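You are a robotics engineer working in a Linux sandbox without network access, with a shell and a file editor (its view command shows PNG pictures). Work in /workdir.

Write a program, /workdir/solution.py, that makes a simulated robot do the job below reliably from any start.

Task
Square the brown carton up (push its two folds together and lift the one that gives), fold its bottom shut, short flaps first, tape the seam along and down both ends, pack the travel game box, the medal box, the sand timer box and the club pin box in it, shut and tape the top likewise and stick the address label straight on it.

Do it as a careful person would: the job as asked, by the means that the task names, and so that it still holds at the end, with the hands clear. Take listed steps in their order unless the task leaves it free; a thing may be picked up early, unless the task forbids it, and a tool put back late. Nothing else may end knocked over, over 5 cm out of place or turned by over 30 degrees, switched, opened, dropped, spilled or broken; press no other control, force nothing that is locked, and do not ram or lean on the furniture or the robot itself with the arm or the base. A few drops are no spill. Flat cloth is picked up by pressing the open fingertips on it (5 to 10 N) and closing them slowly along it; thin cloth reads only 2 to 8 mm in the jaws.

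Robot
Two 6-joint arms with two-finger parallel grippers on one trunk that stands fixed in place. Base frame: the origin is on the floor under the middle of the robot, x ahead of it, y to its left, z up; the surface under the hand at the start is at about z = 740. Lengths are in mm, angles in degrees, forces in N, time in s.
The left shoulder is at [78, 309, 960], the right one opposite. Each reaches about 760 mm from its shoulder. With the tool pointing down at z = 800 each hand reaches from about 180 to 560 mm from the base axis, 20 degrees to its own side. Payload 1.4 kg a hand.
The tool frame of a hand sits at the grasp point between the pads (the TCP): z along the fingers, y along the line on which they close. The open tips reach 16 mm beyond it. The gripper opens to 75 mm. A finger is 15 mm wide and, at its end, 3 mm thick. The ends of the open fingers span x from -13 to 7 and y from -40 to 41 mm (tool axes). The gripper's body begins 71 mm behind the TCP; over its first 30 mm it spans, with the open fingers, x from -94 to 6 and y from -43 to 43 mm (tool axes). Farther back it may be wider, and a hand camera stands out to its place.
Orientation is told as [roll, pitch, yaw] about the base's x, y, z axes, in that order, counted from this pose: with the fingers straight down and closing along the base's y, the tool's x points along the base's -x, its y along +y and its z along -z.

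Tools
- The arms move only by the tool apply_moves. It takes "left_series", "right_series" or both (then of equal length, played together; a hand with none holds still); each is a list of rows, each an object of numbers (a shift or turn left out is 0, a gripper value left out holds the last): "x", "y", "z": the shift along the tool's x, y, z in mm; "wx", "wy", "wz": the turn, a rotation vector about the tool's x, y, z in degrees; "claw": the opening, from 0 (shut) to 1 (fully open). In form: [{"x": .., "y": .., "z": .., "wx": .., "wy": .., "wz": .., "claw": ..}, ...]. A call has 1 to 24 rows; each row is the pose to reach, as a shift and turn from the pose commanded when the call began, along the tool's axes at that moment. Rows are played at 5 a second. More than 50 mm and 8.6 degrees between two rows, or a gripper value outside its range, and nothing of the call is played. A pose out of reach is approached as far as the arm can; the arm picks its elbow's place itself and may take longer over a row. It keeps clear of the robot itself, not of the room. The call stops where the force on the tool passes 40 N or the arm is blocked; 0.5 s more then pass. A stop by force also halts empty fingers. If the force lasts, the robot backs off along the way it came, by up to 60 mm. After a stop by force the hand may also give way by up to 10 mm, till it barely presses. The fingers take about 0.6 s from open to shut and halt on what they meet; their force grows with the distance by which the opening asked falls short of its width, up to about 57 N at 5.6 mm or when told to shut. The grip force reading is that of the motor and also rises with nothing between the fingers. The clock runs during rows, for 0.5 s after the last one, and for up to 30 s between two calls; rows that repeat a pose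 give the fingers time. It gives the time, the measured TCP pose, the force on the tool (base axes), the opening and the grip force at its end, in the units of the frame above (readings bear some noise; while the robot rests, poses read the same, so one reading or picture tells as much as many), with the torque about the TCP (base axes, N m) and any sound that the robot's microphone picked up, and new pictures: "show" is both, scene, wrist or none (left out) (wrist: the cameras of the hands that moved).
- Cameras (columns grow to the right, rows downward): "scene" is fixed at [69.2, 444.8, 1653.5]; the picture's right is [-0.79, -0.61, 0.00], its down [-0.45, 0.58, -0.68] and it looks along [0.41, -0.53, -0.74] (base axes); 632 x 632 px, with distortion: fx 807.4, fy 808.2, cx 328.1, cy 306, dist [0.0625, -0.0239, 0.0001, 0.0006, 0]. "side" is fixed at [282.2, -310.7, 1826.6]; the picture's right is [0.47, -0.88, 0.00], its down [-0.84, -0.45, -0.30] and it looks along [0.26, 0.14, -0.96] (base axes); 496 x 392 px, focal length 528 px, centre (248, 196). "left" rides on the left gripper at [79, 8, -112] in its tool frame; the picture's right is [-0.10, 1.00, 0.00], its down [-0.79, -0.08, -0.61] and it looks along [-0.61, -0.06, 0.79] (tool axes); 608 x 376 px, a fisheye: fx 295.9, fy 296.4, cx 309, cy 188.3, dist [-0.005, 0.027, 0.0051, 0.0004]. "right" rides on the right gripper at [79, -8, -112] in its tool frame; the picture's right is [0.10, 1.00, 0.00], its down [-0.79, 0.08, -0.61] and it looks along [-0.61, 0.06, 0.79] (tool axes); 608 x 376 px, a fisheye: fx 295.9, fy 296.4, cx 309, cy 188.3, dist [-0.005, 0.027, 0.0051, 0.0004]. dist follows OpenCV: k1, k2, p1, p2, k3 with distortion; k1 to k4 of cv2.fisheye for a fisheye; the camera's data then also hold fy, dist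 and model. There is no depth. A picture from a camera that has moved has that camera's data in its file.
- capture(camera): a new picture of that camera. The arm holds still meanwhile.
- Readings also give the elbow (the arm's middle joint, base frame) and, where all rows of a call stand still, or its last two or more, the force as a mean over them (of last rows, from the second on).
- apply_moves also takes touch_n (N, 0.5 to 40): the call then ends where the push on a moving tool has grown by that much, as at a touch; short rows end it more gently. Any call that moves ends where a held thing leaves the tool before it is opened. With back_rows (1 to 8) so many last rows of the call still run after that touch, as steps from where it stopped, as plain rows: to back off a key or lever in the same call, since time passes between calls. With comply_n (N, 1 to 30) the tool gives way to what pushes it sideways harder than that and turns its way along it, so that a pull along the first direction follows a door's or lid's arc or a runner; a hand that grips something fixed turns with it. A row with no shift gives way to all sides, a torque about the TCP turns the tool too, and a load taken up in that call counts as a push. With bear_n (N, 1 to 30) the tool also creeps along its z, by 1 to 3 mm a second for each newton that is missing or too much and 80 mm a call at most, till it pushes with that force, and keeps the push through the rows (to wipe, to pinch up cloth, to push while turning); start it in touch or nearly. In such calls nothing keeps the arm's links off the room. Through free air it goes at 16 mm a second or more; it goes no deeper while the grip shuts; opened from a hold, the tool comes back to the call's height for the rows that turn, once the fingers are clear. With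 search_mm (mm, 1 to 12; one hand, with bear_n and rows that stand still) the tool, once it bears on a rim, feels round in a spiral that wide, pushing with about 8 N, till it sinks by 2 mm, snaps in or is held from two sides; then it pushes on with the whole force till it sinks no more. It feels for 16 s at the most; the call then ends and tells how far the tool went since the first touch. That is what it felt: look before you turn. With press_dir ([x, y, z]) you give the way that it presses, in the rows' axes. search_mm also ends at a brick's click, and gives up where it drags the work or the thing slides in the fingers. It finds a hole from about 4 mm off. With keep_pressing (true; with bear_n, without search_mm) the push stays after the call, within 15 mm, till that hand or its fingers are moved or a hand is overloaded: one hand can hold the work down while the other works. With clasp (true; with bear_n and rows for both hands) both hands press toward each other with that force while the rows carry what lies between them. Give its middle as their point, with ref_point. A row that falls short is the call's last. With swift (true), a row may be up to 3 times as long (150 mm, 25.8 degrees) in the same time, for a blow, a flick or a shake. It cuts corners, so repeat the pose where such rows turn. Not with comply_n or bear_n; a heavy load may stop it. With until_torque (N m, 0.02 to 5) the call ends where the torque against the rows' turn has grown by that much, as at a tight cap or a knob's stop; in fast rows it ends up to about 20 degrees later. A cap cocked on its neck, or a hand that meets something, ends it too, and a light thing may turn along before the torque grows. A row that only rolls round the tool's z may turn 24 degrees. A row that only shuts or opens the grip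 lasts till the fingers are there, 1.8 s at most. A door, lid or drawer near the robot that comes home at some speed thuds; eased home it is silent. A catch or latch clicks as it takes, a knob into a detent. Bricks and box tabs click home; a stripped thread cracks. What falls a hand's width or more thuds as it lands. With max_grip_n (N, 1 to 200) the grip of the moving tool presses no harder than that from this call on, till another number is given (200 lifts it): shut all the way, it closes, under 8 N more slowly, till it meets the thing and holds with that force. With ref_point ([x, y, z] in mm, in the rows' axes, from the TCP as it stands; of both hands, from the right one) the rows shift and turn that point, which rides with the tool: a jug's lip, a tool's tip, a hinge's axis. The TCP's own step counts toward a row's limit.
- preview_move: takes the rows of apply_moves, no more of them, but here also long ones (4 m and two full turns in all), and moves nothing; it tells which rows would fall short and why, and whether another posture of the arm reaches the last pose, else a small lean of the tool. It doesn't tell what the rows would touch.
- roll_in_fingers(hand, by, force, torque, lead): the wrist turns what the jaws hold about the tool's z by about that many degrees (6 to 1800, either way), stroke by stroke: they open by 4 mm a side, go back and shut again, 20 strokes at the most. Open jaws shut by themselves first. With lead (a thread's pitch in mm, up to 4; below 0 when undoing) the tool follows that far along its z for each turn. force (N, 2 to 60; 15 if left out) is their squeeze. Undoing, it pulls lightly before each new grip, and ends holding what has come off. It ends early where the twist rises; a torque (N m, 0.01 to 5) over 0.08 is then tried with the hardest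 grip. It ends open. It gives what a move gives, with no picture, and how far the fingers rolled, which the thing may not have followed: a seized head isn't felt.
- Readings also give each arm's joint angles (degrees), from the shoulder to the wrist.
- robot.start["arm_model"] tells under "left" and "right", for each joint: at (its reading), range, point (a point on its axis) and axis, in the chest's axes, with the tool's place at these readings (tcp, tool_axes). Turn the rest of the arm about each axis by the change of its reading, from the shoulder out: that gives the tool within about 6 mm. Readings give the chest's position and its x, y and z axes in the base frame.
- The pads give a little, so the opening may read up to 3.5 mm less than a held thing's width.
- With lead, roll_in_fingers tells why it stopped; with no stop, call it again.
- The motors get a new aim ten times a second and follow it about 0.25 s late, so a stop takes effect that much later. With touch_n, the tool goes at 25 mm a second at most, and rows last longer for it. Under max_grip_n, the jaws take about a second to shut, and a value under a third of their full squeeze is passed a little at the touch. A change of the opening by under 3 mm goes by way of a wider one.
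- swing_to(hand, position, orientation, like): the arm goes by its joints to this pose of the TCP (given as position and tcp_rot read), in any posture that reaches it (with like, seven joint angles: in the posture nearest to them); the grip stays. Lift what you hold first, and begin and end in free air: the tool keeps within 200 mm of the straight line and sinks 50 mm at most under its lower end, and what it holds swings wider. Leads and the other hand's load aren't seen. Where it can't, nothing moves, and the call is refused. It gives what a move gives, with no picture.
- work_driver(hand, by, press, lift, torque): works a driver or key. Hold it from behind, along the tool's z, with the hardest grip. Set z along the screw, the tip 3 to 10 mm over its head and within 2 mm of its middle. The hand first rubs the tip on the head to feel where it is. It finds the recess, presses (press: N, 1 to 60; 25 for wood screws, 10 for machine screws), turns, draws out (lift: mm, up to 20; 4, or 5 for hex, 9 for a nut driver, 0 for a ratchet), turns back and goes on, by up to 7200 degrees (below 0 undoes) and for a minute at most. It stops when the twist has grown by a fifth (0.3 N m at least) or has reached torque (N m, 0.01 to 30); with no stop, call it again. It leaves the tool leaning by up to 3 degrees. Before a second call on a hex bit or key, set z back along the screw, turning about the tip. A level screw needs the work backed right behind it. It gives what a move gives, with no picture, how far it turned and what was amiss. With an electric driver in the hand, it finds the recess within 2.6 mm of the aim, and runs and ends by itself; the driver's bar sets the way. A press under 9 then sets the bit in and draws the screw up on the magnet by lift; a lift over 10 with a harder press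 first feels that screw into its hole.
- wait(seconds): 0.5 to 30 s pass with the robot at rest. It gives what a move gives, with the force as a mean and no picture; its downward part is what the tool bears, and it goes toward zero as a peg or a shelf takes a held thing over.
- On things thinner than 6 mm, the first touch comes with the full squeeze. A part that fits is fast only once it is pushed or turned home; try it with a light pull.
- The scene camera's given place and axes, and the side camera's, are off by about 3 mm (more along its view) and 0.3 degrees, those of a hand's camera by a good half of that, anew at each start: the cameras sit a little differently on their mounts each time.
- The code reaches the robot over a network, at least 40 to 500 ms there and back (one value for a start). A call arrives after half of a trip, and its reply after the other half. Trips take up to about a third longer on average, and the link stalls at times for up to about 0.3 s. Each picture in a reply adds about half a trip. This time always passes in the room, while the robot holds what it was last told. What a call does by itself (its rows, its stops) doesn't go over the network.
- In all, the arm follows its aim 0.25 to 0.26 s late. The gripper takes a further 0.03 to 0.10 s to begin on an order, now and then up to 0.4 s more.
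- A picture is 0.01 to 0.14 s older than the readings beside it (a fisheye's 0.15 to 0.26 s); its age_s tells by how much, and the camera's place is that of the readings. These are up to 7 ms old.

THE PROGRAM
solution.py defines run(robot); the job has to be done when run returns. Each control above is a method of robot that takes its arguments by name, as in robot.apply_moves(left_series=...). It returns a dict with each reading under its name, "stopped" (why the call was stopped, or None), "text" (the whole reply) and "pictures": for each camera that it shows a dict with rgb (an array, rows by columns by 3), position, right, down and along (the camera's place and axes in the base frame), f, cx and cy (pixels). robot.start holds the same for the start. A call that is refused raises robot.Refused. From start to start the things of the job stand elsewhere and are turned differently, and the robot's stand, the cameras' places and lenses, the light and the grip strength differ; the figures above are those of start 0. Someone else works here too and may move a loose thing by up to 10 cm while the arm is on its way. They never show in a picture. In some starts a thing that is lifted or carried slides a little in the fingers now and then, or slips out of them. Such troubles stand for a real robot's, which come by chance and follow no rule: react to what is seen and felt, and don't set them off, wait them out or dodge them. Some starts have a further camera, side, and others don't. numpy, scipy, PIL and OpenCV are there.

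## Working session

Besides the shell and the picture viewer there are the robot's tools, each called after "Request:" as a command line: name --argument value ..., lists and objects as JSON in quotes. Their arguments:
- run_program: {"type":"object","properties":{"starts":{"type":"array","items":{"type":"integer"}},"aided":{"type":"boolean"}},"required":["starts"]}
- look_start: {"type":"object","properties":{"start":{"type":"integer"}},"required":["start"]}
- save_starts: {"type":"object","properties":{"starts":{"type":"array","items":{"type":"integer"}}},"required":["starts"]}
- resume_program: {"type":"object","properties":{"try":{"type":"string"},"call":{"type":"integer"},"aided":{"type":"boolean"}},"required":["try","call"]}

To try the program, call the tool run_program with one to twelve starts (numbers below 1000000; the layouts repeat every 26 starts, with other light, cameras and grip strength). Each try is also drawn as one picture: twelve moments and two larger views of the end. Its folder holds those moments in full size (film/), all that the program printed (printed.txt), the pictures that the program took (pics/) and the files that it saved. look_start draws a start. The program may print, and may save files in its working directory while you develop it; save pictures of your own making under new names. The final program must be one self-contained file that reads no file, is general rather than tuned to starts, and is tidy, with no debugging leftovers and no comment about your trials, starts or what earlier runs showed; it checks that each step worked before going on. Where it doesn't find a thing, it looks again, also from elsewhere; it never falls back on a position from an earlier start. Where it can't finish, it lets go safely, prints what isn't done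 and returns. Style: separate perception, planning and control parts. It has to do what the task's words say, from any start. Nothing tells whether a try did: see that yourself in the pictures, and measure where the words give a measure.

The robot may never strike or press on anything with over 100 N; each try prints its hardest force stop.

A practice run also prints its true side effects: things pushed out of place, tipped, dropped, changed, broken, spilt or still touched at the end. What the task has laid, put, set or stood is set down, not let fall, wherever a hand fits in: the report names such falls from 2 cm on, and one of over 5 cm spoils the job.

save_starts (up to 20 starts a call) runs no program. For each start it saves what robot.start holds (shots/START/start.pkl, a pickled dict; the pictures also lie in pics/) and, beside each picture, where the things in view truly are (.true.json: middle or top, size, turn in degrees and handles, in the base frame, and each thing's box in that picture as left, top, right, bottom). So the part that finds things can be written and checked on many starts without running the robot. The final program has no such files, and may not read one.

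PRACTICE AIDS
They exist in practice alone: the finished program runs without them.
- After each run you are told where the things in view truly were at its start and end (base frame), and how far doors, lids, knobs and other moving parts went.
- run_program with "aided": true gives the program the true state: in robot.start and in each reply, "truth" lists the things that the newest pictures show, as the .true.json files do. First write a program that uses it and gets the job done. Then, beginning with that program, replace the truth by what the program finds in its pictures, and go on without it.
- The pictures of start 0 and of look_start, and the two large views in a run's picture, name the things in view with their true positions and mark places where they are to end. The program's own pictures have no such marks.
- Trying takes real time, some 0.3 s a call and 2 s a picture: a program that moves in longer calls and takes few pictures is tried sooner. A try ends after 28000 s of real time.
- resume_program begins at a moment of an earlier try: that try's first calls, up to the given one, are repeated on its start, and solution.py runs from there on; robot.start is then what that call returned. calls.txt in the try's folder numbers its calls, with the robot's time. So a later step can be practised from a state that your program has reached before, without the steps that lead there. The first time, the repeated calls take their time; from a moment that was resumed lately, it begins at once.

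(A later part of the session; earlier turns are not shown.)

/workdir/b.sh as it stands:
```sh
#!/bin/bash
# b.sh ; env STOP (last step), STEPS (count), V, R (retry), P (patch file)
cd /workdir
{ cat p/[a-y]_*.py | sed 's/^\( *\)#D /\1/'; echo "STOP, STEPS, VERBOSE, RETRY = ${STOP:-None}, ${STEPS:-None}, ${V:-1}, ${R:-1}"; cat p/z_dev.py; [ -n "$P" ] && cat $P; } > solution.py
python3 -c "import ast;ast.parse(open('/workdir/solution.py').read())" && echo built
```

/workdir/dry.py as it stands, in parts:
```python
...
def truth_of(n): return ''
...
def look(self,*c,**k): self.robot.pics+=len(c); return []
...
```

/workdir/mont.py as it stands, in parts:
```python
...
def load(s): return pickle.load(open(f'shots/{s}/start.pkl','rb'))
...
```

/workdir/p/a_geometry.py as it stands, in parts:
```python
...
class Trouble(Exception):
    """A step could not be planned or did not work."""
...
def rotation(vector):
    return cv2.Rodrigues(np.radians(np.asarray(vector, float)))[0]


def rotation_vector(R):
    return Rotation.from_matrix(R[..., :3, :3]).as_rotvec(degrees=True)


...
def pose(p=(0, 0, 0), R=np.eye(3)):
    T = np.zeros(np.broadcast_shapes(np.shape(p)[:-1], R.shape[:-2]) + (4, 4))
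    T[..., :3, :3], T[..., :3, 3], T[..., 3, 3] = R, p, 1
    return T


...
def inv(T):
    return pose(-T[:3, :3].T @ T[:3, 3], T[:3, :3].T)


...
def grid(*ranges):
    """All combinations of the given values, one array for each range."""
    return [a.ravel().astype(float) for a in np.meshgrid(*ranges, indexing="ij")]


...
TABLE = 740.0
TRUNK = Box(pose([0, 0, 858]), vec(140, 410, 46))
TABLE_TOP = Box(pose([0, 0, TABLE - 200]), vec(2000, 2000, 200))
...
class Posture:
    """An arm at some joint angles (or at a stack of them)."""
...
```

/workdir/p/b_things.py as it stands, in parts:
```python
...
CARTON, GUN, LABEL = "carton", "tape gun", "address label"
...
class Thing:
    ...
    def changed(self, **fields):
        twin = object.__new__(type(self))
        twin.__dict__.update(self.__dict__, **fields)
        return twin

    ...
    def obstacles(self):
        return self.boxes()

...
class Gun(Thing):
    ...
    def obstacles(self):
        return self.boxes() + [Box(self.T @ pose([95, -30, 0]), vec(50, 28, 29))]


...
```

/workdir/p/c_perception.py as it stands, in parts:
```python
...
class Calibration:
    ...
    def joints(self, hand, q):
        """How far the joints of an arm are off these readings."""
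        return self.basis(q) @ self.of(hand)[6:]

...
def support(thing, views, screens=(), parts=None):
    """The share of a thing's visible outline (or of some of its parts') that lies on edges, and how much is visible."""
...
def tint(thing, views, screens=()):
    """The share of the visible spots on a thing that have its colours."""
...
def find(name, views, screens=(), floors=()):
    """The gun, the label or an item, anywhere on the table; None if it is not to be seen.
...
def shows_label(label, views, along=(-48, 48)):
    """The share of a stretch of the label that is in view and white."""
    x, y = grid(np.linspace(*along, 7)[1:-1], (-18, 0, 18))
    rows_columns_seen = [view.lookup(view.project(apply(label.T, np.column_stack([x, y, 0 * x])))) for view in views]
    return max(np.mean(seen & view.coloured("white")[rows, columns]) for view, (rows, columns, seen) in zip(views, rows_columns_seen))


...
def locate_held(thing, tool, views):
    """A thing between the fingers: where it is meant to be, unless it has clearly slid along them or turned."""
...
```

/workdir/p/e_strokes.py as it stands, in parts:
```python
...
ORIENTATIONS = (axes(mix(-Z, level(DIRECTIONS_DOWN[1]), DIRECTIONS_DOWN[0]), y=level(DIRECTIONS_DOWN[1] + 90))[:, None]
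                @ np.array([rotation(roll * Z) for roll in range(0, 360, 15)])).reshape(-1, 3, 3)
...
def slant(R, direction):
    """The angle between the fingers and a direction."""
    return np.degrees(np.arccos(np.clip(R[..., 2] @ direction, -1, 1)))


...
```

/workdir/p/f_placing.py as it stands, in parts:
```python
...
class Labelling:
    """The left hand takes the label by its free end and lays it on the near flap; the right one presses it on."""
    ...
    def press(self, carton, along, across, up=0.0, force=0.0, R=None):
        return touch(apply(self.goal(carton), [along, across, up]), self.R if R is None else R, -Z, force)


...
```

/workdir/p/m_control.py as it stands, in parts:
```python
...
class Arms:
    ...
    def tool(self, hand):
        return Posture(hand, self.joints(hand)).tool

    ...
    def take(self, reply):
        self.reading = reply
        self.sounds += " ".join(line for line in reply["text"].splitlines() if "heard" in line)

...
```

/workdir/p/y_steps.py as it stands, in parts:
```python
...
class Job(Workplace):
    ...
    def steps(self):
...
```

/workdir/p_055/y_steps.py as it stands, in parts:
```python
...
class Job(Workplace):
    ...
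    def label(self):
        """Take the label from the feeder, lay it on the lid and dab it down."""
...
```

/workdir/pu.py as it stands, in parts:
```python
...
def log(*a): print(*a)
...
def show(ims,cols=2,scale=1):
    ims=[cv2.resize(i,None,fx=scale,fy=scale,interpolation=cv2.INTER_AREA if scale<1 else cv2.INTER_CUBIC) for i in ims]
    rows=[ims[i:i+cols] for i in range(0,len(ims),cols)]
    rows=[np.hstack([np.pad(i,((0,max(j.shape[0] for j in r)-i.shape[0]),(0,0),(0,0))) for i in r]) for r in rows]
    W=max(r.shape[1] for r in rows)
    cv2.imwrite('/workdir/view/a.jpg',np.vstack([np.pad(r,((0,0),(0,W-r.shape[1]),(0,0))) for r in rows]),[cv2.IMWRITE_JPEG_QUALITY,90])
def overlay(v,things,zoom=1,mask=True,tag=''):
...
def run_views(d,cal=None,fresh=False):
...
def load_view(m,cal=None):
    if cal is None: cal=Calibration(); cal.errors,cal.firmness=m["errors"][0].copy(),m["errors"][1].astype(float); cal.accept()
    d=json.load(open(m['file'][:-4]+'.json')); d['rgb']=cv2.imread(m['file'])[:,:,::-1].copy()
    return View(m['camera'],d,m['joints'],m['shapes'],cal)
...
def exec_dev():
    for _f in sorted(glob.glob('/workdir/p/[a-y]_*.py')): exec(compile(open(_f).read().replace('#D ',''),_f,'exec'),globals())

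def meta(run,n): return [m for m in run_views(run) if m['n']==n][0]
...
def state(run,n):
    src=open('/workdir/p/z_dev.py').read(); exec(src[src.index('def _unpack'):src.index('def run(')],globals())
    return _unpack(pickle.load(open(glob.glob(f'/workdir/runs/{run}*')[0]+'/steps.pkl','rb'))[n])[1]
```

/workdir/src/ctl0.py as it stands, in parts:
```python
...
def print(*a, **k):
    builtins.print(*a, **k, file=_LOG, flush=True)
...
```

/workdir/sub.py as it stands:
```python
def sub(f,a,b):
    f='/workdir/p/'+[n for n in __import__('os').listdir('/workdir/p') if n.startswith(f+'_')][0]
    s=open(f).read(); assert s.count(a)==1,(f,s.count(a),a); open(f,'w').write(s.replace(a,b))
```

View /workdir/view/a.jpg

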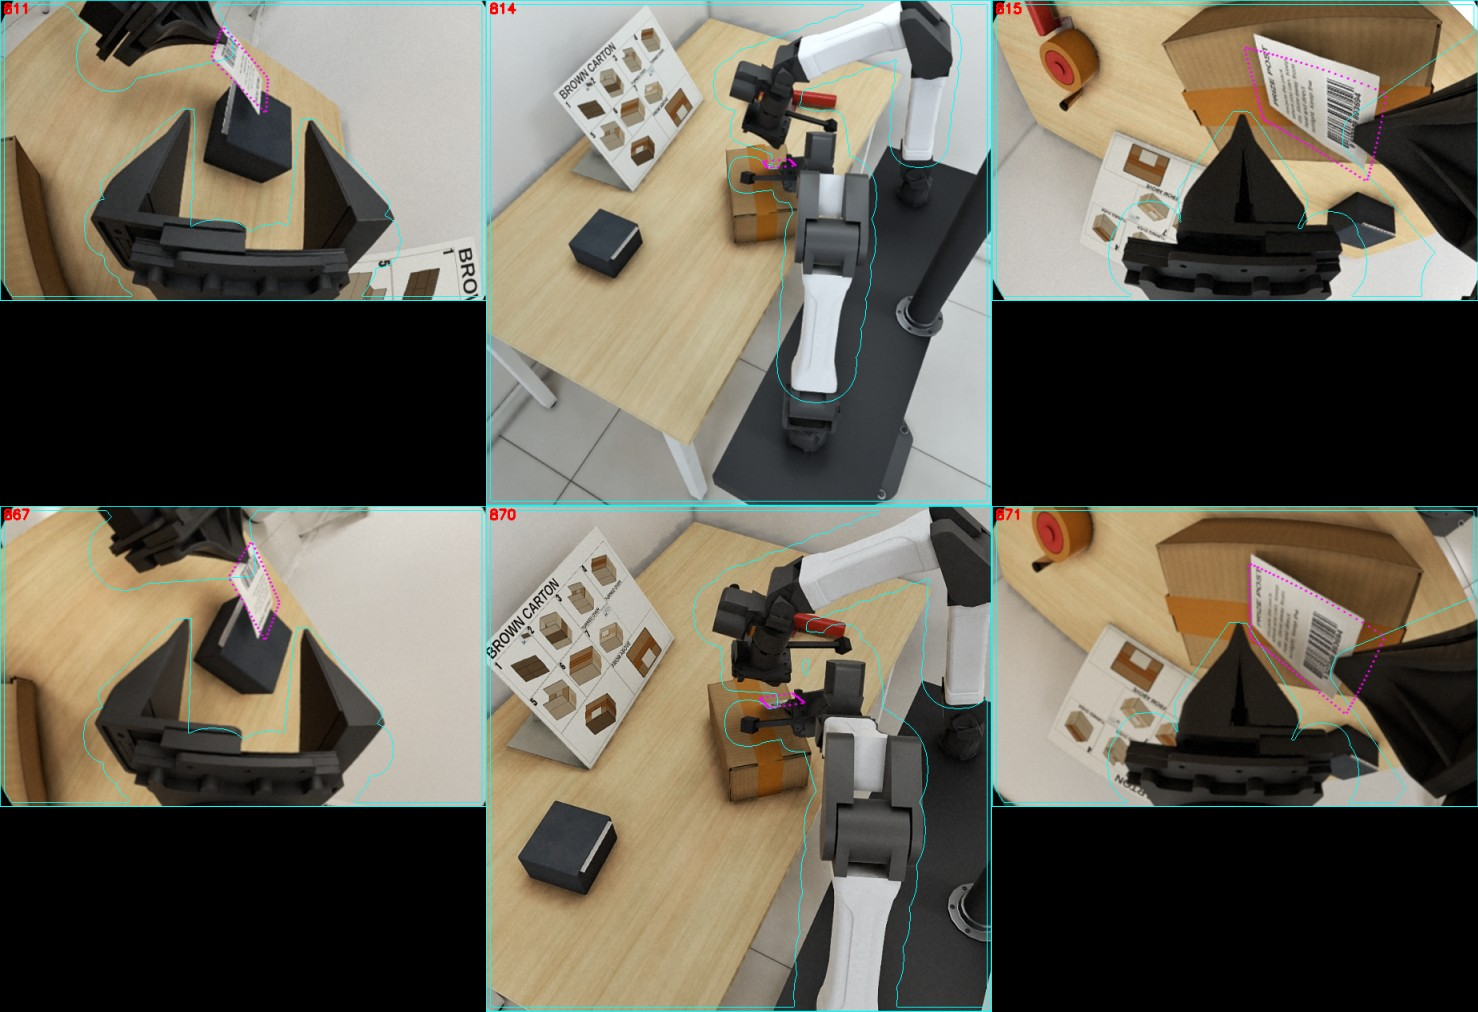

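```bash
cd /workdir; cat > t_lab.py <<'E'
from pu import *
exec_dev()
ims=[]
for run,n0,nl,ne in (('055_start27',800,810,832),('055_start42',856,866,891)):
    st=state(run,n0); label=st['things'][LABEL]; carton=st['things'][CARTON]
    plan=Labelling(label,carton,[TRUNK,TABLE_TOP])
    grasp=inv(label.T)@plan.take(label.T,steeper=-plan.style[1]).T
    for n in (nl+1,nl+5):
      for turn,sh in ((0,0),(15,0),(-20,8),(0,12)):
        m=meta(run,n); m['shapes']={h:(o,np.zeros((0,4))) for h,(o,b) in m['shapes'].items()}; v=[load_view(m)]
        q=m['joints']['left']; T=Posture('left',q+v[0].calibration.joints('left',q)).tool
        L0=label.changed(T=T@inv(grasp))
        T2=T@pose([0,0,sh],rotation(turn*Y))
        L=label.changed(T=T2@inv(grasp))
        S=locate_held(L,T2,v); D=inv(L0.T)@S.T
        print(run,n,turn,sh,'->',D[:3,3],rotation_vector(D))
        if turn==0==sh: ims.append(overlay(v[0],[S],tag=n))
show(ims,2,.8)
E
OMP_NUM_THREADS=1 timeout 300 python3 t_lab.py; sed -n 215,328p p/c_perception.py
```

```text
055_start27 811 0 0 -> [-9.1 -2.2  0.5] [-0.1  1.4 -8.4]
055_start27 811 15 0 -> [-10.8  -1.5   0.5] [-0.1  1.1 -9.2]
055_start27 811 -20 8 -> [-11.1   0.7   0.1] [ -0.2   0.8 -12.3]
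055_start27 811 0 12 -> [-13.6   1.9  -0.1] [ -0.2   0.6 -12. ]
055_start27 815 0 0 -> [ -8.8 -10.2  -0.2] [-0.4  1.5 -9. ]
055_start27 815 15 0 -> [-12.7 -10.2   0.2] [-0.7  1.2 -8.6]
055_start27 815 -20 8 -> [-10.9  -8.   -0.3] [-3.   0.9 -5.6]
055_start27 815 0 12 -> [-12.8 -10.4   0.4] [-2.1  0.9 -6.5]
055_start42 867 0 0 -> [-12.8  -2.2   0.6] [-0.4  0.9 -8.1]
055_start42 867 15 0 -> [-13.7   0.    0.2] [ 0.1  0.8 -5.4]
055_start42 867 -20 8 -> [-10.8   0.4  -0.2] [ -0.3   0.1 -12. ]
055_start42 867 0 12 -> [-13.4  -1.6   0.6] [ -0.7   0.1 -11.7]
055_start42 871 0 0 -> [-0.  -0.5 -0.4] [ 0.2  0.1 -0.2]
055_start42 871 15 0 -> [-0.4 -4.   0.2] [-2.   1.3 -4.3]
055_start42 871 -20 8 -> [-1.  -4.2  0.4] [-1.9  1.2 -3.9]
055_start42 871 0 12 -> [-0.2 -3.6  0.1] [-1.7  1.4 -3.9]
        faces = int(sign_i * eye[i] > half[i]) + int(sign_j * eye[j] > half[j])
        if count > 1 and (faces == 1 or (faces == 2 and min(half[i], half[j]) > 4)):
            line = np.tile(half, (count, 1))
            line[:, k] *= (2 * np.arange(count) + 1) / count - 1
            line[:, [i, j]] *= sign_i, sign_j
            points.append(line)
            directions.append(np.tile(np.eye(3)[k], (count, 1)))
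    return np.vstack(points), np.vstack(directions)


def hidden(boxes, eye, points):
    """Which points some box hides from the eye."""
    frames = np.array([box.T for box in boxes])
    halves = np.array([box.half * ([0.8, 0.8, 1] if box.round else 1) - 0.15 for box in boxes])[:, None]
    start = (eye - frames[:, None, :3, 3]) @ frames[:, :3, :3]
    way = (points - eye) @ frames[:, :3, :3] + 1e-9
    a, b = (-halves - start) / way, (halves - start) / way
    enter, leave = np.minimum(a, b).max(2), np.maximum(a, b).min(2)
    return np.any((enter < leave) & (enter < 0.999) & (leave > 0), 0)


Outline = namedtuple("Outline", "points directions parts")


def outline(thing, view, screens=(), pitch=7.0):
    """The visible edges of a thing, sampled about every pitch pixels. Screens are boxes that may hide them."""
    boxes = thing.boxes()
    edges = [box_outline(box, view.eye, np.clip(pitch / view.pixels_per_mm(box.T[:3, 3]), 3, 2 * pitch)) for box in boxes]
    points = np.vstack([apply(box.T, p) for box, (p, _) in zip(boxes, edges)])
    directions = np.vstack([d @ box.T[:3, :3].T for box, (_, d) in zip(boxes, edges)])
    parts = np.concatenate([np.full(len(p), i) for i, (p, _) in enumerate(edges)])
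    shown = ~hidden([*boxes, *screens], view.eye, points)
    for i, box in enumerate(boxes):
        if not box.round:
            shown &= (parts == i) | np.any(np.abs(apply(inv(box.T), points)) > box.half + 0.3, 1)
    return Outline(points[shown], directions[shown], parts[shown])


def paint(thing):
    """Points on a thing, by the colour that they should have."""
    def patch(half, z=0.0, count=5):
        x, y = grid(*[np.linspace(-h, h, count) for h in half])
        return np.column_stack([x, y, z + 0 * x])

    if isinstance(thing, Item):
        spots = {ITEM_COLOURS[thing.name]: patch(thing.size[:2] / 2 - 4, thing.size[2] / 2 - 2)}
    elif isinstance(thing, Gun):
        ring = Gun.ROLL + 24 * Z + 46 * level(np.arange(0, 360, 20))
        spots = {"orange": ring, "red": np.vstack([Gun.HANDLE + patch((55, 4), 12), Gun.ROLL + patch((18, 18), 25, 3)])}
    elif isinstance(thing, Label):
        beside = [[x, y, -1] for x in range(0, 90, 15) for y in (-46, 46)] + [[70, y, -1] for y in range(-30, 31, 12)]
        spots = {"white": patch(Label.HALF[:2] - 4), "black": np.array(beside, float)}
    else:
        spots = {"brown": np.vstack([apply(box.T, patch(0.7 * box.half[:2], count=2)) for box in thing.parts()])}
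    return {colour: apply(thing.T, points) for colour, points in spots.items()}


def scores(thing, views, shifts, slack, screens=()):
    """How well the views bear the thing out at each of these shifts, within slack mm."""
    total = np.zeros(len(shifts))
    spots = paint(thing)
    for view in views:
        points, directions, _ = outline(thing, view, screens, pitch=10.0)
        total += view.edge_score(view.project(points + shifts[:, None]), view.normals(points, directions),
                                 1.5 + slack * view.pixels_per_mm(points))
        total += sum(view.colour_score(view.project(p + shifts[:, None]), colour) for colour, p in spots.items())
    return total


def sweep(thing, views, reach, step, turns, screens=()):
    """The thing where it matches best, shifted by up to reach and turned by one of the turns; and its score."""
    x, y = grid(*[np.arange(-reach, reach + 0.1, step)] * 2)
    shifts = np.column_stack([x, y, 0 * x])[np.hypot(x, y) <= reach + step / 2]
    options = [thing.nudged({"rz": turn}) for turn in turns]
    table = np.array([scores(option, views, shifts, step, screens) for option in options])
    i, j = np.unravel_index(table.argmax(), table.shape)
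    return options[i].changed(T=shifted(options[i].T, shifts[j])), table[i, j]


def best_of(options, views, slack, screens=()):
    return max(options, key=lambda option: scores(option, views, np.zeros((1, 3)), slack, screens)[0])


def edge_equations(thing, keys, view, radius, screens):
    """Misses of a thing's edges in a view, and their slopes for the thing's keys and the camera's errors."""
    points, directions, parts = outline(thing, view, screens)
    seen = view.lookup(view.project(points))[2]
    points, directions, parts = points[seen], directions[seen], parts[seen]
    if not len(points):
        return np.zeros(0), np.zeros((0, len(keys))), np.zeros((0, len(view.calibration.of(view.camera))))
    pixels, normals = view.project(points), view.normals(points, directions)
    pull = np.column_stack([((view.project(points + 0.1 * e) - pixels) * normals).sum(1) * 10 for e in np.eye(3)])
    back = np.array([inv(box.T) for box in thing.boxes()])
    by_thing = np.zeros((len(points), len(keys)))
    for column, key in enumerate(keys):
        motion = (np.array([box.T for box in thing.nudged({key: 0.1}).boxes()]) @ back)[parts]
        moved = np.einsum("nij,nj->ni", motion[:, :3, :3], points) + motion[:, :3, 3]
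        by_thing[:, column] = ((moved - points) * pull).sum(1) * 10
    by_camera = [pull @ view.T[:3, :3], np.radians(np.cross(points - view.eye, pull) @ view.T[:3, :3])]
    if view.camera in HANDS:
        anchors, lines = view.posture(view.camera).joint_lines()
        by_joint = np.radians((np.cross(points[:, None] - anchors, pull[:, None]) * lines).sum(2))
        by_camera.append(by_joint @ view.calibration.basis(view.joints[view.camera]))
    return view.nearest_edges(pixels, normals, radius), by_thing, -np.hstack(by_camera)


def refine(things, spreads, views, radii, screens=(), calibrate=False):
    """Least squares on the edges of things in all views.

    spreads tells for each thing what may change, and by about how much. With calibrate, the calibration is fitted
    along with them; it is then still to be accepted.
    """
    things, calibration = list(things), views[0].calibration
    own = ((0.8, 0.12), (0.4, 0.04)) if calibrate else ((2.0, 0.25), (0.7, 0.06))
```

```bash
cd /workdir; grep -h -A1 "held: turn" runs/05[2-5]*/log.txt | grep -v '^--' | paste - - | awk '{print}' | sed 's/array//g' | cut -c1-230 | head -40
```

```text
[484]    held: turn 28 shift 16.0,24.0 support 0.29	[484]    truth [] seen (([ 464.1, -589.6,  804.8]), ([-0.,  0.,  0.,  1.]), ([0., 0., 0.]))
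[55]    held: turn 20 shift 0.0,24.0 support 0.56	[55]    truth ['[440.0, 244.0, 806.0] -30.0'] seen (([431.2, 250.1, 799. ]), ([ 0., -0.,  0.,  1.]), ([ 0.,  0., -0.]))
[75]    held: turn 0 shift -8.0,16.0 support 1.00	[75]    truth ['[466.0, 120.0, 797.0] -87.0'] seen (([461.4, 118.6, 785. ]), ([  6.6,  -0.6, -12.5,   1. ]), ([-0.5, -0.2,  2.6]))
[422]    held: turn 32 shift 16.0,24.0 support 0.43	[422]    truth [] seen (([ 468.8, -569.4,  814.4]), ([ 0.1, -0.1, -0.2,  1. ]), ([0. , 0.1, 0.2]))
[287]    held: turn 12 shift 0.0,12.0 support 0.66	[287]    truth [] seen (([ 470.3, -594.5,  820.5]), ([-0. ,  0.6, -0.6,  1. ]), ([ 0.2, -0.7, -0.7]))
[324]    held: turn 12 shift 0.0,12.0 support 0.68	[324]    truth [] seen (([ 468.5, -594.5,  815.9]), ([-0.4, -0.1, -0.2,  1. ]), ([-0.2, -0.2,  0.1]))
[775]    held: turn 16 shift 4.0,20.0 support 0.72	[775]    truth [] seen (([ 478.2, -586.4,  813.6]), ([  1.5,  -0.8, -20.7,   1. ]), ([ -0. , -15.8,   0. ]))
[337]    held: turn 0 shift 0.0,0.0 support 0.71	[337]    truth [] seen (([ 411.9, -571.6,  818.6]), ([-0.4, -0.2, -0.3,  1. ]), ([ 0.2, -0.4,  0.1]))
[34]    held: turn 8 shift 4.0,24.0 support 0.70	[34]    truth ['[437.0, 249.0, 799.0] -62.0'] seen (([434.1, 244.5, 776.2]), ([ -0.1,   2. , -24.8,   1. ]), ([ 2.2, -7.2, -0.5]))
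[72]    held: turn 0 shift -4.0,8.0 support 0.98	[72]    truth ['[540.0, 262.0, 801.0] -90.0'] seen (([534.5, 268.6, 789.4]), ([ 5.7, -1. , -7.7,  1. ]), ([ 0.1, -0.4, -0.1]))
[355]    held: turn 12 shift 0.0,12.0 support 0.55	[355]    truth [] seen (([ 475.6, -564.9,  817.2]), ([-0.6, -0.1, -0.4,  1. ]), ([ 0.1, -0.3,  0. ]))
[358]    held: turn 0 shift 8.0,4.0 support 0.94	[358]    truth [] seen (([ 544.4, -388.8,  997.2]), ([-9.6, -0.6, -2.3,  1. ]), ([-0.7,  3.2,  1.7]))
[36]    held: turn 0 shift -4.0,12.0 support 1.00	[36]    truth ['[309.0, 216.0, 796.0] -91.0'] seen (([307.8, 220.8, 791.4]), ([ 4.9,  0.2, -9.5,  1. ]), ([-0.4, -0.3, -1.4]))
[306]    held: turn 0 shift 0.0,4.0 support 0.88	[306]    truth [] seen (([ 468.4, -572.5,  822.7]), ([ 0.1,  0.8, -1. ,  1. ]), ([ 0.7, -0.6, -0.5]))
```

```bash
cd /workdir; python3 - <<'E'
from sub import sub
sub('y','''        shown = shows_label(label.changed(T=arms.tool("left") @ inv(grasp)), arms.look("left"), (-30, 10))
        #D log("   label in hand", shown, truth_of(LABEL))
        if shown < 0.4:
''','''        in_hand, views = label.changed(T=arms.tool("left") @ inv(plan.straight_grasp)), arms.look("scene", "right")
        #D log("   label in hand", shows_label(in_hand, views), shows_label(label, views), truth_of(LABEL))
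        if shows_label(label, views) > max(0.5, shows_label(in_hand, views)):
''')
sub('y','raise Trouble("the label is not in the fingers")','raise Trouble("the label is still on the feeder")')
sub('f','''        self.style = [option[choice.index] for option in options]
        R = ORIENTATIONS[slant(ORIENTATIONS, -Z) < 51]
        stages = [(self.press(''','''        self.style = [option[choice.index] for option in options]
        self.straight_grasp = self.take(pose(), steeper=-self.style[1]).T      # lifted, the label lies along the fingers
        R = ORIENTATIONS[slant(ORIENTATIONS, -Z) < 51]
        stages = [(self.press(''')
sub('c','''def shows_label(label, views, along=(-48, 48)):
    """The share of a stretch of the label that is in view and white."""
    x, y = grid(np.linspace(*along, 7)[1:-1], (-18, 0, 18))
''','''def shows_label(label, views):
    """The share of the label that is in view and white, in the view that shows the most."""
    x, y = grid(range(-16, 37, 13), (-18, 0, 18))
''')
E
cat > t_g.py <<'E'
from pu import *
exec_dev()
run='055_start28'
M=run_views(run); print([(m['n'],m['camera']) for m in M if m['n']>335])
import pickle
S=pickle.load(open(f'runs/{run}/steps.pkl','rb')); n=max(S); st=state(run,n); th=st['things']
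scr=[b for k,t in th.items() if k!=GUN for b in t.obstacles()]
for ns in ([346,347,348],[m['n'] for m in M if 345<m['n']<380]):
    Ms=[m for m in M if m['n'] in ns]; v0=load_view(Ms[0]); V=[v0]+[load_view(m,v0.calibration) for m in Ms[1:]]
    t=time.time(); g=find(GUN,V,scr,[TABLE]); print(ns,g and (g.centre,g.rest[2,:3],support(g,V,scr),tint(g,V,scr)),time.time()-t)
show([overlay(v,[g]) for v in V[:9]],3,.8)
E
OMP_NUM_THREADS=1 timeout 300 python3 t_g.py
```

```text
[(337, 'right'), (346, 'scene'), (347, 'side'), (348, 'left'), (349, 'right'), (351, 'scene'), (352, 'side'), (353, 'left'), (354, 'right'), (355, 'scene'), (356, 'side'), (357, 'left'), (358, 'right'), (361, 'scene'), (362, 'side'), (363, 'left'), (364, 'right'), (365, 'scene'), (366, 'side'), (367, 'left'), (368, 'right'), (371, 'scene'), (372, 'side'), (373, 'left'), (374, 'right'), (375, 'scene'), (376, 'side'), (377, 'left'), (378, 'right')]
[346, 347, 348] (array([ 618.4, -555.1,  788.3]), array([ 0.4, -0.9,  0. ]), (np.float64(0.7897727272727273), np.int64(176)), np.float64(0.36)) 2.59455943107605
[346, 347, 348, 349, 351, 352, 353, 354, 355, 356, 357, 358, 361, 362, 363, 364, 365, 366, 367, 368, 371, 372, 373, 374, 375, 376, 377, 378] (array([ 620.6, -558.4,  784.7]), array([ 0.4, -0.9,  0. ]), (np.float64(0.7601947656725502), np.int64(1643)), np.float64(0.49128205128205127)) 31.558245420455933
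```

View /workdir/view/a.jpg

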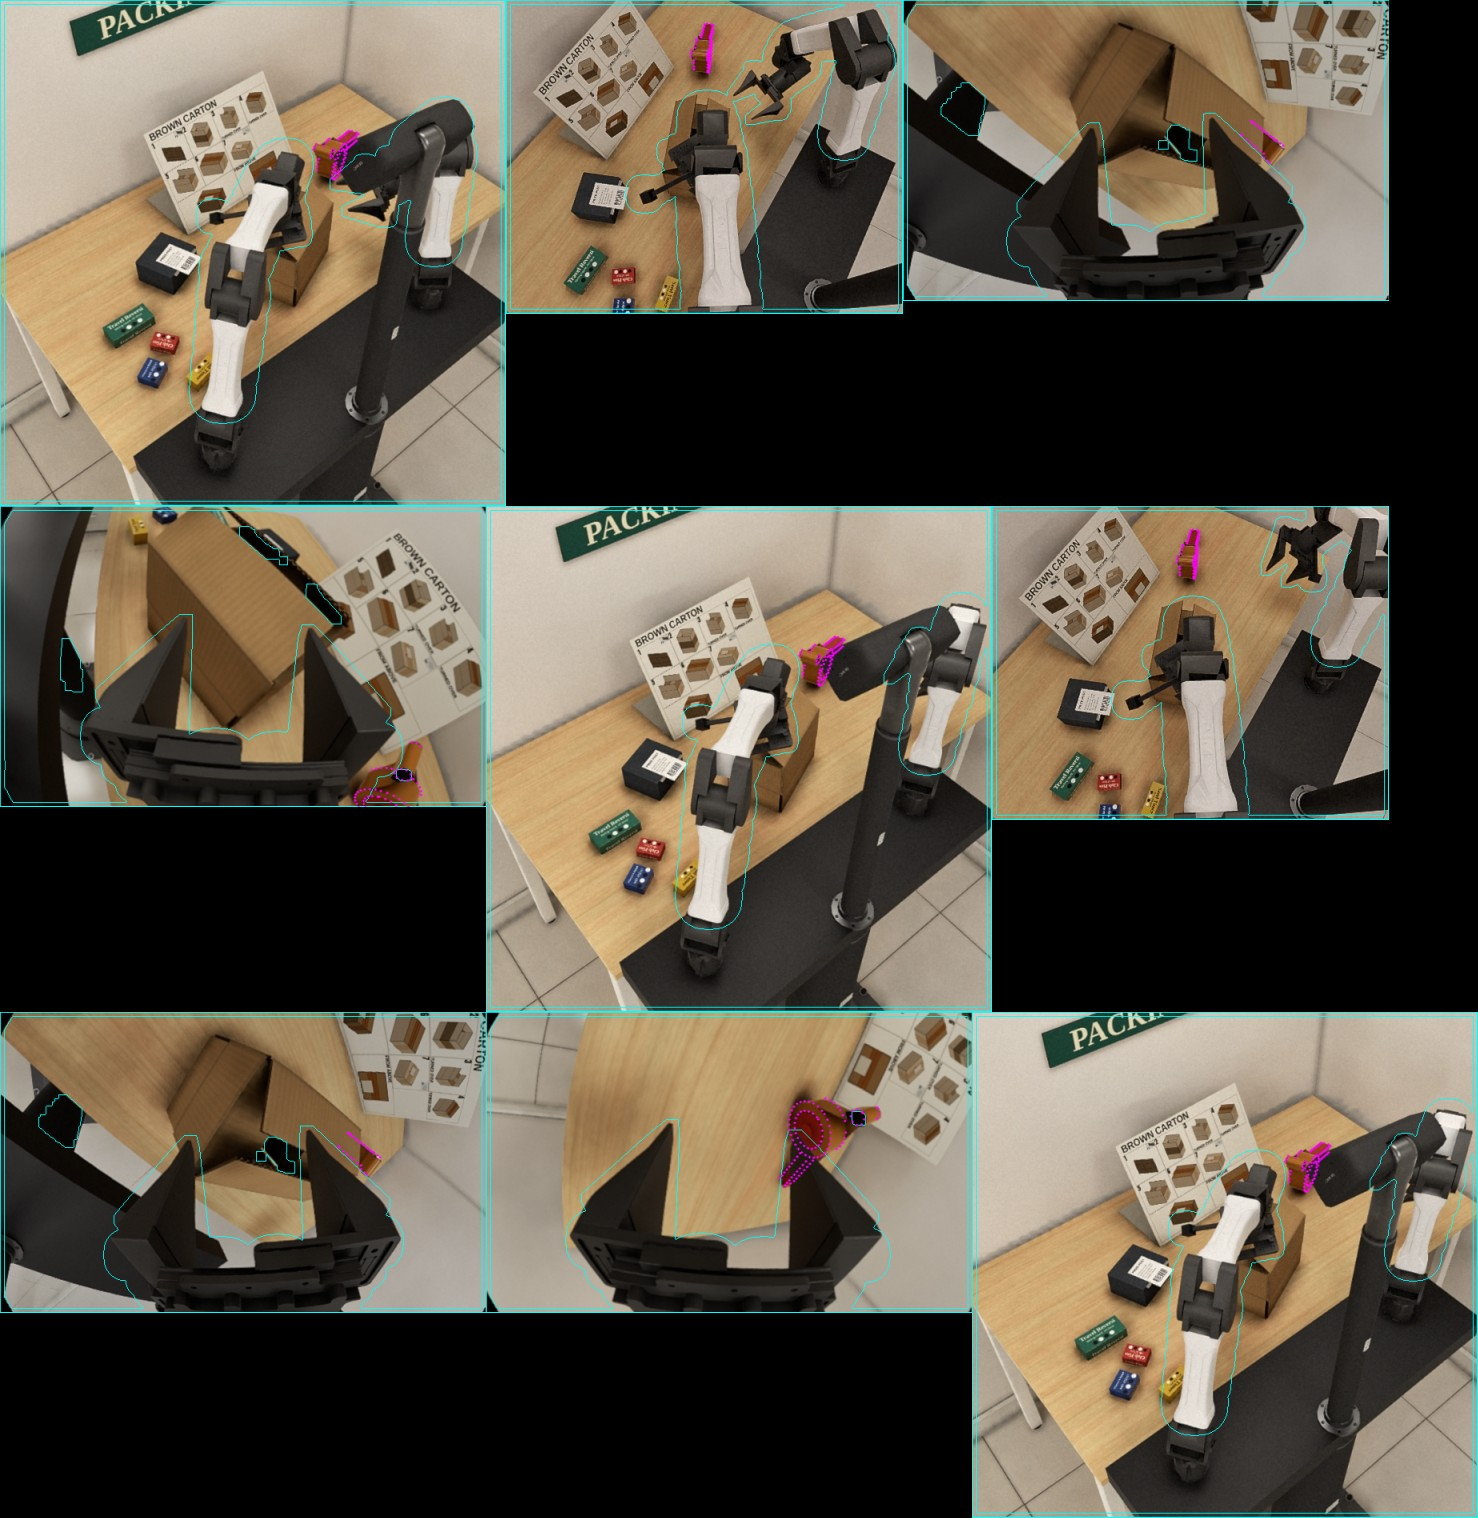

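```bash
cd /workdir; OMP_NUM_THREADS=1 timeout 200 python3 dry.py '[3]' | cut -c1-200; R=6 ./b.sh; rm -rf p_056; cp -r p p_056
```

```text
 3 (405,-220, -50)(405,-175, -95) trL meL clL S(454,-189, -91)(434,-189, -82) taR taR S(405,-220, -50)(405,-175, -95) trL trR meL meR saL saR clR taR taR | 574 calls 203 pics 1172s cpu 21
built
```

Request:
run_program --starts '[52,62,70,75]' --aided true

```text
start 52: the program ran to its end; ended at 215 s after 116 calls; force stops 0; side effects: none; picture: runs/056_start52/film.png
truly, at the start (base frame, mm): brown carton middle [536.0, -223.0, 742.0], turned -92.0 degrees; travel game box middle [557.0, 184.0, 757.0], turned -33.0 degrees; brown carton inside top [491.0, -222.0, 818.0], turned -92.0 degrees; medal box middle [729.0, -43.0, 753.0], turned 168.0 degrees; sand timer box middle [401.0, 115.0, 757.0], turned 119.0 degrees; club pin box middle [562.0, 51.0, 752.0], turned 130.0 degrees; address label middle [676.0, 70.0, 815.0], turned -90.0 degrees; brown carton left bottom flap middle [452.0, -186.0, 748.0], turned to 0.0 degrees (shut 90.0, open 0.0); brown carton front bottom flap middle [447.0, -221.0, 742.0], turned to 0.0 degrees (shut 90.0, open 0.0); brown carton left wall middle [537.0, -188.0, 748.0], turned to 2.0 degrees (shut 90.0, open 0.0); brown carton back bottom flap middle [442.0, -370.0, 751.0], turned to 0.0 degrees (shut 90.0, open 0.0); brown carton right bottom flap middle [445.0, -406.0, 744.0], turned to -0.0 degrees (shut 90.0, open 0.0); brown carton back wall middle [531.0, -373.0, 751.0], turned to 178.0 degrees (shut 90.0, open 0.0); brown carton left top flap middle [622.0, -191.0, 748.0], turned to 0.0 degrees (shut 90.0, open 0.0); brown carton right wall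 middle [530.0, -408.0, 744.0], turned to 2.0 degrees (shut 90.0, open 0.0); brown carton front top flap middle [624.0, -226.0, 742.0], turned to 0.0 degrees (shut 90.0, open 0.0)
truly, at the end (base frame, mm): brown carton middle [536.0, -223.0, 742.0], turned -92.0 degrees; travel game box middle [557.0, 184.0, 757.0], turned -33.0 degrees; brown carton inside top [491.0, -222.0, 818.0], turned -92.0 degrees; medal box middle [729.0, -43.0, 753.0], turned 168.0 degrees; sand timer box middle [401.0, 115.0, 757.0], turned 119.0 degrees; club pin box middle [562.0, 51.0, 752.0], turned 130.0 degrees; address label middle [676.0, 70.0, 815.0], turned -90.0 degrees; brown carton back bottom flap middle [442.0, -370.0, 751.0], turned to 0.0 degrees (shut 90.0, open 0.0); brown carton right bottom flap middle [445.0, -406.0, 744.0], turned to -0.0 degrees (shut 90.0, open 0.0); brown carton left bottom flap middle [452.0, -186.0, 748.0], turned to 0.0 degrees (shut 90.0, open 0.0); brown carton back wall middle [531.0, -373.0, 751.0], turned to 178.0 degrees (shut 90.0, open 0.0); brown carton right wall middle [530.0, -408.0, 744.0], turned to 2.0 degrees (shut 90.0, open 0.0); brown carton left wall middle [537.0, -188.0, 748.0], turned to 2.0 degrees (shut 90.0, open 0.0); brown carton front bottom flap middle [447.0, -221.0, 742.0], turned to 0.0 degrees (shut 90.0, open 0.0); brown carton left top flap middle [622.0, -191.0, 748.0], turned to 0.0 degrees (shut 90.0, open 0.0); brown carton back top flap middle [620.0, -376.0, 751.0], turned to 0.0 degrees (shut 90.0, open 0.0)
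truly, parts that move: brown carton left bottom flap turns from 90 (shut) to 0 (open) degrees: 0 at the start, 0 to 0 on the way, 0 at the end; brown carton front bottom flap turns from 90 (shut) to 0 (open) degrees: 0 at the start, 0 to 0 on the way, 0 at the end; brown carton left wall turns from 90 (shut) to 0 (open) degrees: 2 at the start, 2 to 2 on the way, 2 at the end; brown carton back bottom flap turns from 90 (shut) to 0 (open) degrees: 0 at the start, 0 to 0 on the way, 0 at the end; brown carton right bottom flap turns from 90 (shut) to 0 (open) degrees: -0 at the start, -0 to -0 on the way, -0 at the end; brown carton back wall turns from 90 (shut) to 0 (open) degrees: 178 at the start, 178 to 178 on the way, 178 at the end; brown carton left top flap turns from 90 (shut) to 0 (open) degrees: 0 at the start, 0 to 0 on the way, 0 at the end; brown carton right wall turns from 90 (shut) to 0 (open) degrees: 2 at the start, 2 to 2 on the way, 2 at the end
FAILED square the carton up

start 62: the program crashed; ended at 1700 s after 1113 calls; force stops 0; side effects: prize label is still touched; picture: runs/056_start62/film.png
truly, at the start (base frame, mm): brown carton middle [470.0, -261.0, 742.0], turned -74.0 degrees; travel game box middle [527.0, -18.0, 757.0], turned -80.0 degrees; brown carton inside top [427.0, -273.0, 818.0], turned -74.0 degrees; medal box middle [678.0, -156.0, 753.0], turned -158.0 degrees; sand timer box middle [355.0, 165.0, 757.0], turned -100.0 degrees; club pin box middle [404.0, 36.0, 752.0], turned -37.0 degrees; address label middle [624.0, -24.0, 815.0], turned -71.0 degrees; brown carton left bottom flap middle [378.0, -250.0, 748.0], turned to 0.0 degrees (shut 90.0, open 0.0); brown carton front bottom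 flap middle [384.0, -285.0, 742.0], turned to 0.0 degrees (shut 90.0, open 0.0); brown carton left wall middle [460.0, -227.0, 748.0], turned to 2.0 degrees (shut 90.0, open 0.0); brown carton back bottom flap middle [424.0, -429.0, 751.0], turned to 0.0 degrees (shut 90.0, open 0.0); brown carton back wall middle [510.0, -405.0, 751.0], turned to 178.0 degrees (shut 90.0, open 0.0); brown carton left top flap middle [542.0, -204.0, 748.0], turned to 0.0 degrees (shut 90.0, open 0.0); brown carton front top flap middle [555.0, -237.0, 742.0], turned to 0.0 degrees (shut 90.0, open 0.0); brown carton back top flap middle [595.0, -381.0, 751.0], turned to 0.0 degrees (shut 90.0, open 0.0)
truly, at the end (base frame, mm): brown carton middle [459.0, -163.0, 792.0], turned -50.0 degrees; travel game box middle [425.0, -195.0, 764.0], turned 130.0 degrees; brown carton inside top [400.0, -212.0, 748.0], turned -50.0 degrees; medal box middle [428.0, -182.0, 794.0], turned 135.0 degrees; sand timer box middle [375.0, -234.0, 764.0], turned 130.0 degrees; club pin box middle [376.0, -238.0, 793.0], turned 131.0 degrees; address label middle [588.0, -32.0, 876.0], turned -74.0 degrees; label feeder middle [657.0, -13.0, 777.0], turned -71.0 degrees; brown carton front top flap middle [430.0, -187.0, 843.0], turned to 90.4 degrees (shut 90.0, open 0.0); brown carton right top flap middle [448.0, -272.0, 835.0], turned to 95.9 degrees (shut 90.0, open 0.0); brown carton left top flap middle [356.0, -157.0, 836.0], turned to 95.4 degrees (shut 90.0, open 0.0); brown carton front bottom flap middle [430.0, -187.0, 742.0], turned to 90.0 degrees (shut 90.0, open 0.0); brown carton back top flap middle [374.0, -241.0, 843.0], turned to 90.2 degrees (shut 90.0, open 0.0); brown carton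 left wall middle [330.0, -128.0, 792.0], turned to 87.5 degrees (shut 90.0, open 0.0); brown carton right wall middle [474.0, -300.0, 792.0], turned to 87.5 degrees (shut 90.0, open 0.0); brown carton left bottom flap middle [356.0, -157.0, 745.0], turned to 89.7 degrees (shut 90.0, open 0.0)
truly, parts that move: brown carton left bottom flap turns from 90 (shut) to 0 (open) degrees: 0 at the start, 0 to 162.6 on the way, 89.7 at the end; brown carton front bottom flap turns from 90 (shut) to 0 (open) degrees: 0 at the start, -0.7 to 90.5 on the way, 90 at the end; brown carton left wall turns from 90 (shut) to 0 (open) degrees: 2 at the start, 2 to 135 on the way, 87.5 at the end; brown carton back bottom flap turns from 90 (shut) to 0 (open) degrees: 0 at the start, 0 to 90.5 on the way, 90 at the end; brown carton back wall turns from 90 (shut) to 0 (open) degrees: 178 at the start, 45 to 178 on the way, 92.5 at the end; brown carton left top flap turns from 90 (shut) to 0 (open) degrees: 0 at the start, 0 to 160.2 on the way, 95.4 at the end; brown carton front top flap turns from 90 (shut) to 0 (open) degrees: 0 at the start, -0.5 to 90.5 on the way, 90.4 at the end; brown carton back top flap turns from 90 (shut) to 0 (open) degrees: 0 at the start, -0.7 to 90.5 on the way, 90.2 at the end
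Traceback (most recent call last):
  File "solution.py", line 2985, in run
    pickle.dump(saved, open("steps.pkl", "wb")); log(f"   done, cpu {time.process_time() - t0:.0f} wall {time.time() - Spy.began:.0f}", Spy.wall)
    ~~~~~~~~~~~^^^^^^^^^^^^^^^^^^^^^^^^^^^^^^^^
_pickle.PicklingError: Can't pickle <class '<run_path>.Labelling'>: import of module '<run_path>' failed

start 70: the program crashed; ended at 1922 s after 1147 calls; force stops 0; side effects: prize label is still touched; picture: runs/056_start70/film.png
truly, at the start (base frame, mm): brown carton middle [509.0, -246.0, 742.0], turned -73.0 degrees; travel game box middle [467.0, -25.0, 757.0], turned -80.0 degrees; brown carton inside top [467.0, -259.0, 818.0], turned -73.0 degrees; medal box middle [383.0, -106.0, 753.0], turned -8.0 degrees; sand timer box middle [366.0, 21.0, 757.0], turned 56.0 degrees; club pin box middle [426.0, 141.0, 752.0], turned -32.0 degrees; address label middle [556.0, 9.0, 815.0], turned -77.0 degrees; brown carton left bottom flap middle [418.0, -237.0, 748.0], turned to 0.0 degrees (shut 90.0, open 0.0); brown carton front bottom flap middle [424.0, -272.0, 742.0], turned to 0.0 degrees (shut 90.0, open 0.0); brown carton left wall middle [499.0, -213.0, 748.0], turned to 2.0 degrees (shut 90.0, open 0.0); brown carton back bottom flap middle [468.0, -416.0, 751.0], turned to 0.0 degrees (shut 90.0, open 0.0); brown carton left top flap middle [580.0, -188.0, 748.0], turned to 0.0 degrees (shut 90.0, open 0.0); brown carton front top flap middle [594.0, -221.0, 742.0], turned to 0.0 degrees (shut 90.0, open 0.0); brown carton back wall middle [553.0, -390.0, 751.0], turned to 178.0 degrees (shut 90.0, open 0.0); label feeder middle [590.0, 18.0, 777.0], turned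 -77.0 degrees; brown carton back top flap middle [638.0, -364.0, 751.0], turned to 0.0 degrees (shut 90.0, open 0.0)
truly, at the end (base frame, mm): brown carton middle [474.0, -173.0, 792.0], turned -50.0 degrees; travel game box middle [441.0, -209.0, 764.0], turned 131.0 degrees; brown carton inside top [415.0, -223.0, 748.0], turned -50.0 degrees; medal box middle [445.0, -200.0, 794.0], turned 133.0 degrees; sand timer box middle [394.0, -247.0, 764.0], turned -49.0 degrees; club pin box middle [397.0, -248.0, 793.0], turned 131.0 degrees; address label middle [520.0, 4.0, 873.0], turned -79.0 degrees; brown carton front top flap middle [445.0, -198.0, 843.0], turned to 90.3 degrees (shut 90.0, open 0.0); label feeder middle [590.0, 18.0, 777.0], turned -77.0 degrees; brown carton left top flap middle [371.0, -168.0, 839.0], turned to 90.0 degrees (shut 90.0, open 0.0); brown carton left wall middle [345.0, -140.0, 792.0], turned to 87.7 degrees (shut 90.0, open 0.0); brown carton right top flap middle [464.0, -282.0, 836.0], turned to 94.5 degrees (shut 90.0, open 0.0); brown carton back top flap middle [390.0, -252.0, 843.0], turned to 90.1 degrees (shut 90.0, open 0.0); brown carton left bottom flap middle [371.0, -168.0, 745.0], turned to 89.7 degrees (shut 90.0, open 0.0); brown carton front bottom flap middle [445.0, -198.0, 742.0], turned to 90.0 degrees (shut 90.0, open 0.0); brown carton right wall middle [490.0, -311.0, 792.0], turned to 87.7 degrees (shut 90.0, open 0.0)
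truly, parts that move: brown carton left bottom flap turns from 90 (shut) to 0 (open) degrees: 0 at the start, 0 to 163.7 on the way, 89.7 at the end; brown carton front bottom flap turns from 90 (shut) to 0 (open) degrees: 0 at the start, -0.8 to 90.5 on the way, 90 at the end; brown carton left wall turns from 90 (shut) to 0 (open) degrees: 2 at the start, 2 to 135 on the way, 87.7 at the end; brown carton back bottom flap turns from 90 (shut) to 0 (open) degrees: 0 at the start, -0.2 to 90.5 on the way, 90 at the end; brown carton left top flap turns from 90 (shut) to 0 (open) degrees: 0 at the start, 0 to 147.8 on the way, 90 at the end; brown carton front top flap turns from 90 (shut) to 0 (open) degrees: 0 at the start, -0.7 to 90.3 on the way, 90.3 at the end; brown carton back wall turns from 90 (shut) to 0 (open) degrees: 178 at the start, 45 to 178 on the way, 92.3 at the end; brown carton back top flap turns from 90 (shut) to 0 (open) degrees: 0 at the start, -1.4 to 90.4 on the way, 90.1 at the end
Traceback (most recent call last):
  File "solution.py", line 2985, in run
    pickle.dump(saved, open("steps.pkl", "wb")); log(f"   done, cpu {time.process_time() - t0:.0f} wall {time.time() - Spy.began:.0f}", Spy.wall)
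    ~~~~~~~~~~~^^^^^^^^^^^^^^^^^^^^^^^^^^^^^^^^
_pickle.PicklingError: Can't pickle <class '<run_path>.Labelling'>: import of module '<run_path>' failed

start 75: the program crashed; ended at 1848 s after 1057 calls; force stops 0; side effects: prize label is still touched; picture: runs/056_start75/film.png
truly, at the start (base frame, mm): brown carton middle [448.0, -217.0, 742.0], turned -21.0 degrees; travel game box middle [519.0, 80.0, 757.0], turned -95.0 degrees; brown carton inside top [432.0, -258.0, 818.0], turned -21.0 degrees; medal box middle [400.0, 9.0, 753.0], turned -128.0 degrees; sand timer box middle [513.0, 303.0, 757.0], turned 62.0 degrees; club pin box middle [398.0, 109.0, 752.0], turned -1.0 degrees; address label middle [625.0, 213.0, 815.0], turned -121.0 degrees; brown carton left wall middle [415.0, -204.0, 748.0], turned to 2.0 degrees (shut 90.0, open 0.0); brown carton left bottom flap middle [385.0, -283.0, 748.0], turned to 0.0 degrees (shut 90.0, open 0.0); brown carton left top flap middle [446.0, -125.0, 748.0], turned to 0.0 degrees (shut 90.0, open 0.0); brown carton front bottom flap middle [416.0, -299.0, 742.0], turned to 0.0 degrees (shut 90.0, open 0.0); brown carton front top flap middle [480.0, -134.0, 742.0], turned to 0.0 degrees (shut 90.0, open 0.0); brown carton back wall middle [588.0, -270.0, 751.0], turned to 178.0 degrees (shut 90.0, open 0.0); brown carton back bottom flap middle [556.0, -353.0, 751.0], turned to 0.0 degrees (shut 90.0, open 0.0); brown carton back top flap middle [620.0, -187.0, 751.0], turned to 0.0 degrees (shut 90.0, open 0.0); brown carton right bottom flap middle [590.0, -362.0, 744.0], turned to -0.0 degrees (shut 90.0, open 0.0)
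truly, at the end (base frame, mm): brown carton middle [481.0, -189.0, 792.0], turned -47.0 degrees; address label middle [593.0, 234.0, 882.0], turned -121.0 degrees; label feeder middle [656.0, 196.0, 777.0], turned -121.0 degrees; brown carton front top flap middle [453.0, -216.0, 843.0], turned to 90.4 degrees (shut 90.0, open 0.0); brown carton left top flap middle [377.0, -190.0, 836.0], turned to 94.9 degrees (shut 90.0, open 0.0); leaflet middle [868.0, -57.0, 873.0], turned -86.0 degrees; brown carton left wall middle [350.0, -163.0, 792.0], turned to 87.7 degrees (shut 90.0, open 0.0); brown carton right top flap middle [477.0, -299.0, 836.0], turned to 95.0 degrees (shut 90.0, open 0.0); brown carton back top flap middle [401.0, -273.0, 843.0], turned to 90.1 degrees (shut 90.0, open 0.0); brown carton right wall middle [504.0, -326.0, 792.0], turned to 87.7 degrees (shut 90.0, open 0.0); brown carton back wall middle [373.0, -299.0, 792.0], turned to 92.3 degrees (shut 90.0, open 0.0)
truly, parts that move: brown carton left wall turns from 90 (shut) to 0 (open) degrees: 2 at the start, 2 to 135 on the way, 87.7 at the end; brown carton left bottom flap turns from 90 (shut) to 0 (open) degrees: 0 at the start, 0 to 163.3 on the way, 89.7 at the end; brown carton left top flap turns from 90 (shut) to 0 (open) degrees: 0 at the start, 0 to 161.3 on the way, 94.9 at the end; brown carton front bottom flap turns from 90 (shut) to 0 (open) degrees: 0 at the start, -0.7 to 90.5 on the way, 90 at the end; brown carton front top flap turns from 90 (shut) to 0 (open) degrees: 0 at the start, -0.2 to 90.5 on the way, 90.4 at the end; brown carton back wall turns from 90 (shut) to 0 (open) degrees: 178 at the start, 45 to 178 on the way, 92.3 at the end; brown carton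 back bottom flap turns from 90 (shut) to 0 (open) degrees: 0 at the start, 0 to 90.5 on the way, 90 at the end; brown carton back top flap turns from 90 (shut) to 0 (open) degrees: 0 at the start, -0.3 to 90.5 on the way, 90.1 at the end
Traceback (most recent call last):
  File "solution.py", line 2985, in run
    pickle.dump(saved, open("steps.pkl", "wb")); log(f"   done, cpu {time.process_time() - t0:.0f} wall {time.time() - Spy.began:.0f}", Spy.wall)
    ~~~~~~~~~~~^^^^^^^^^^^^^^^^^^^^^^^^^^^^^^^^
_pickle.PicklingError: Can't pickle <class '<run_path>.Labelling'>: import of module '<run_path>' failed
```

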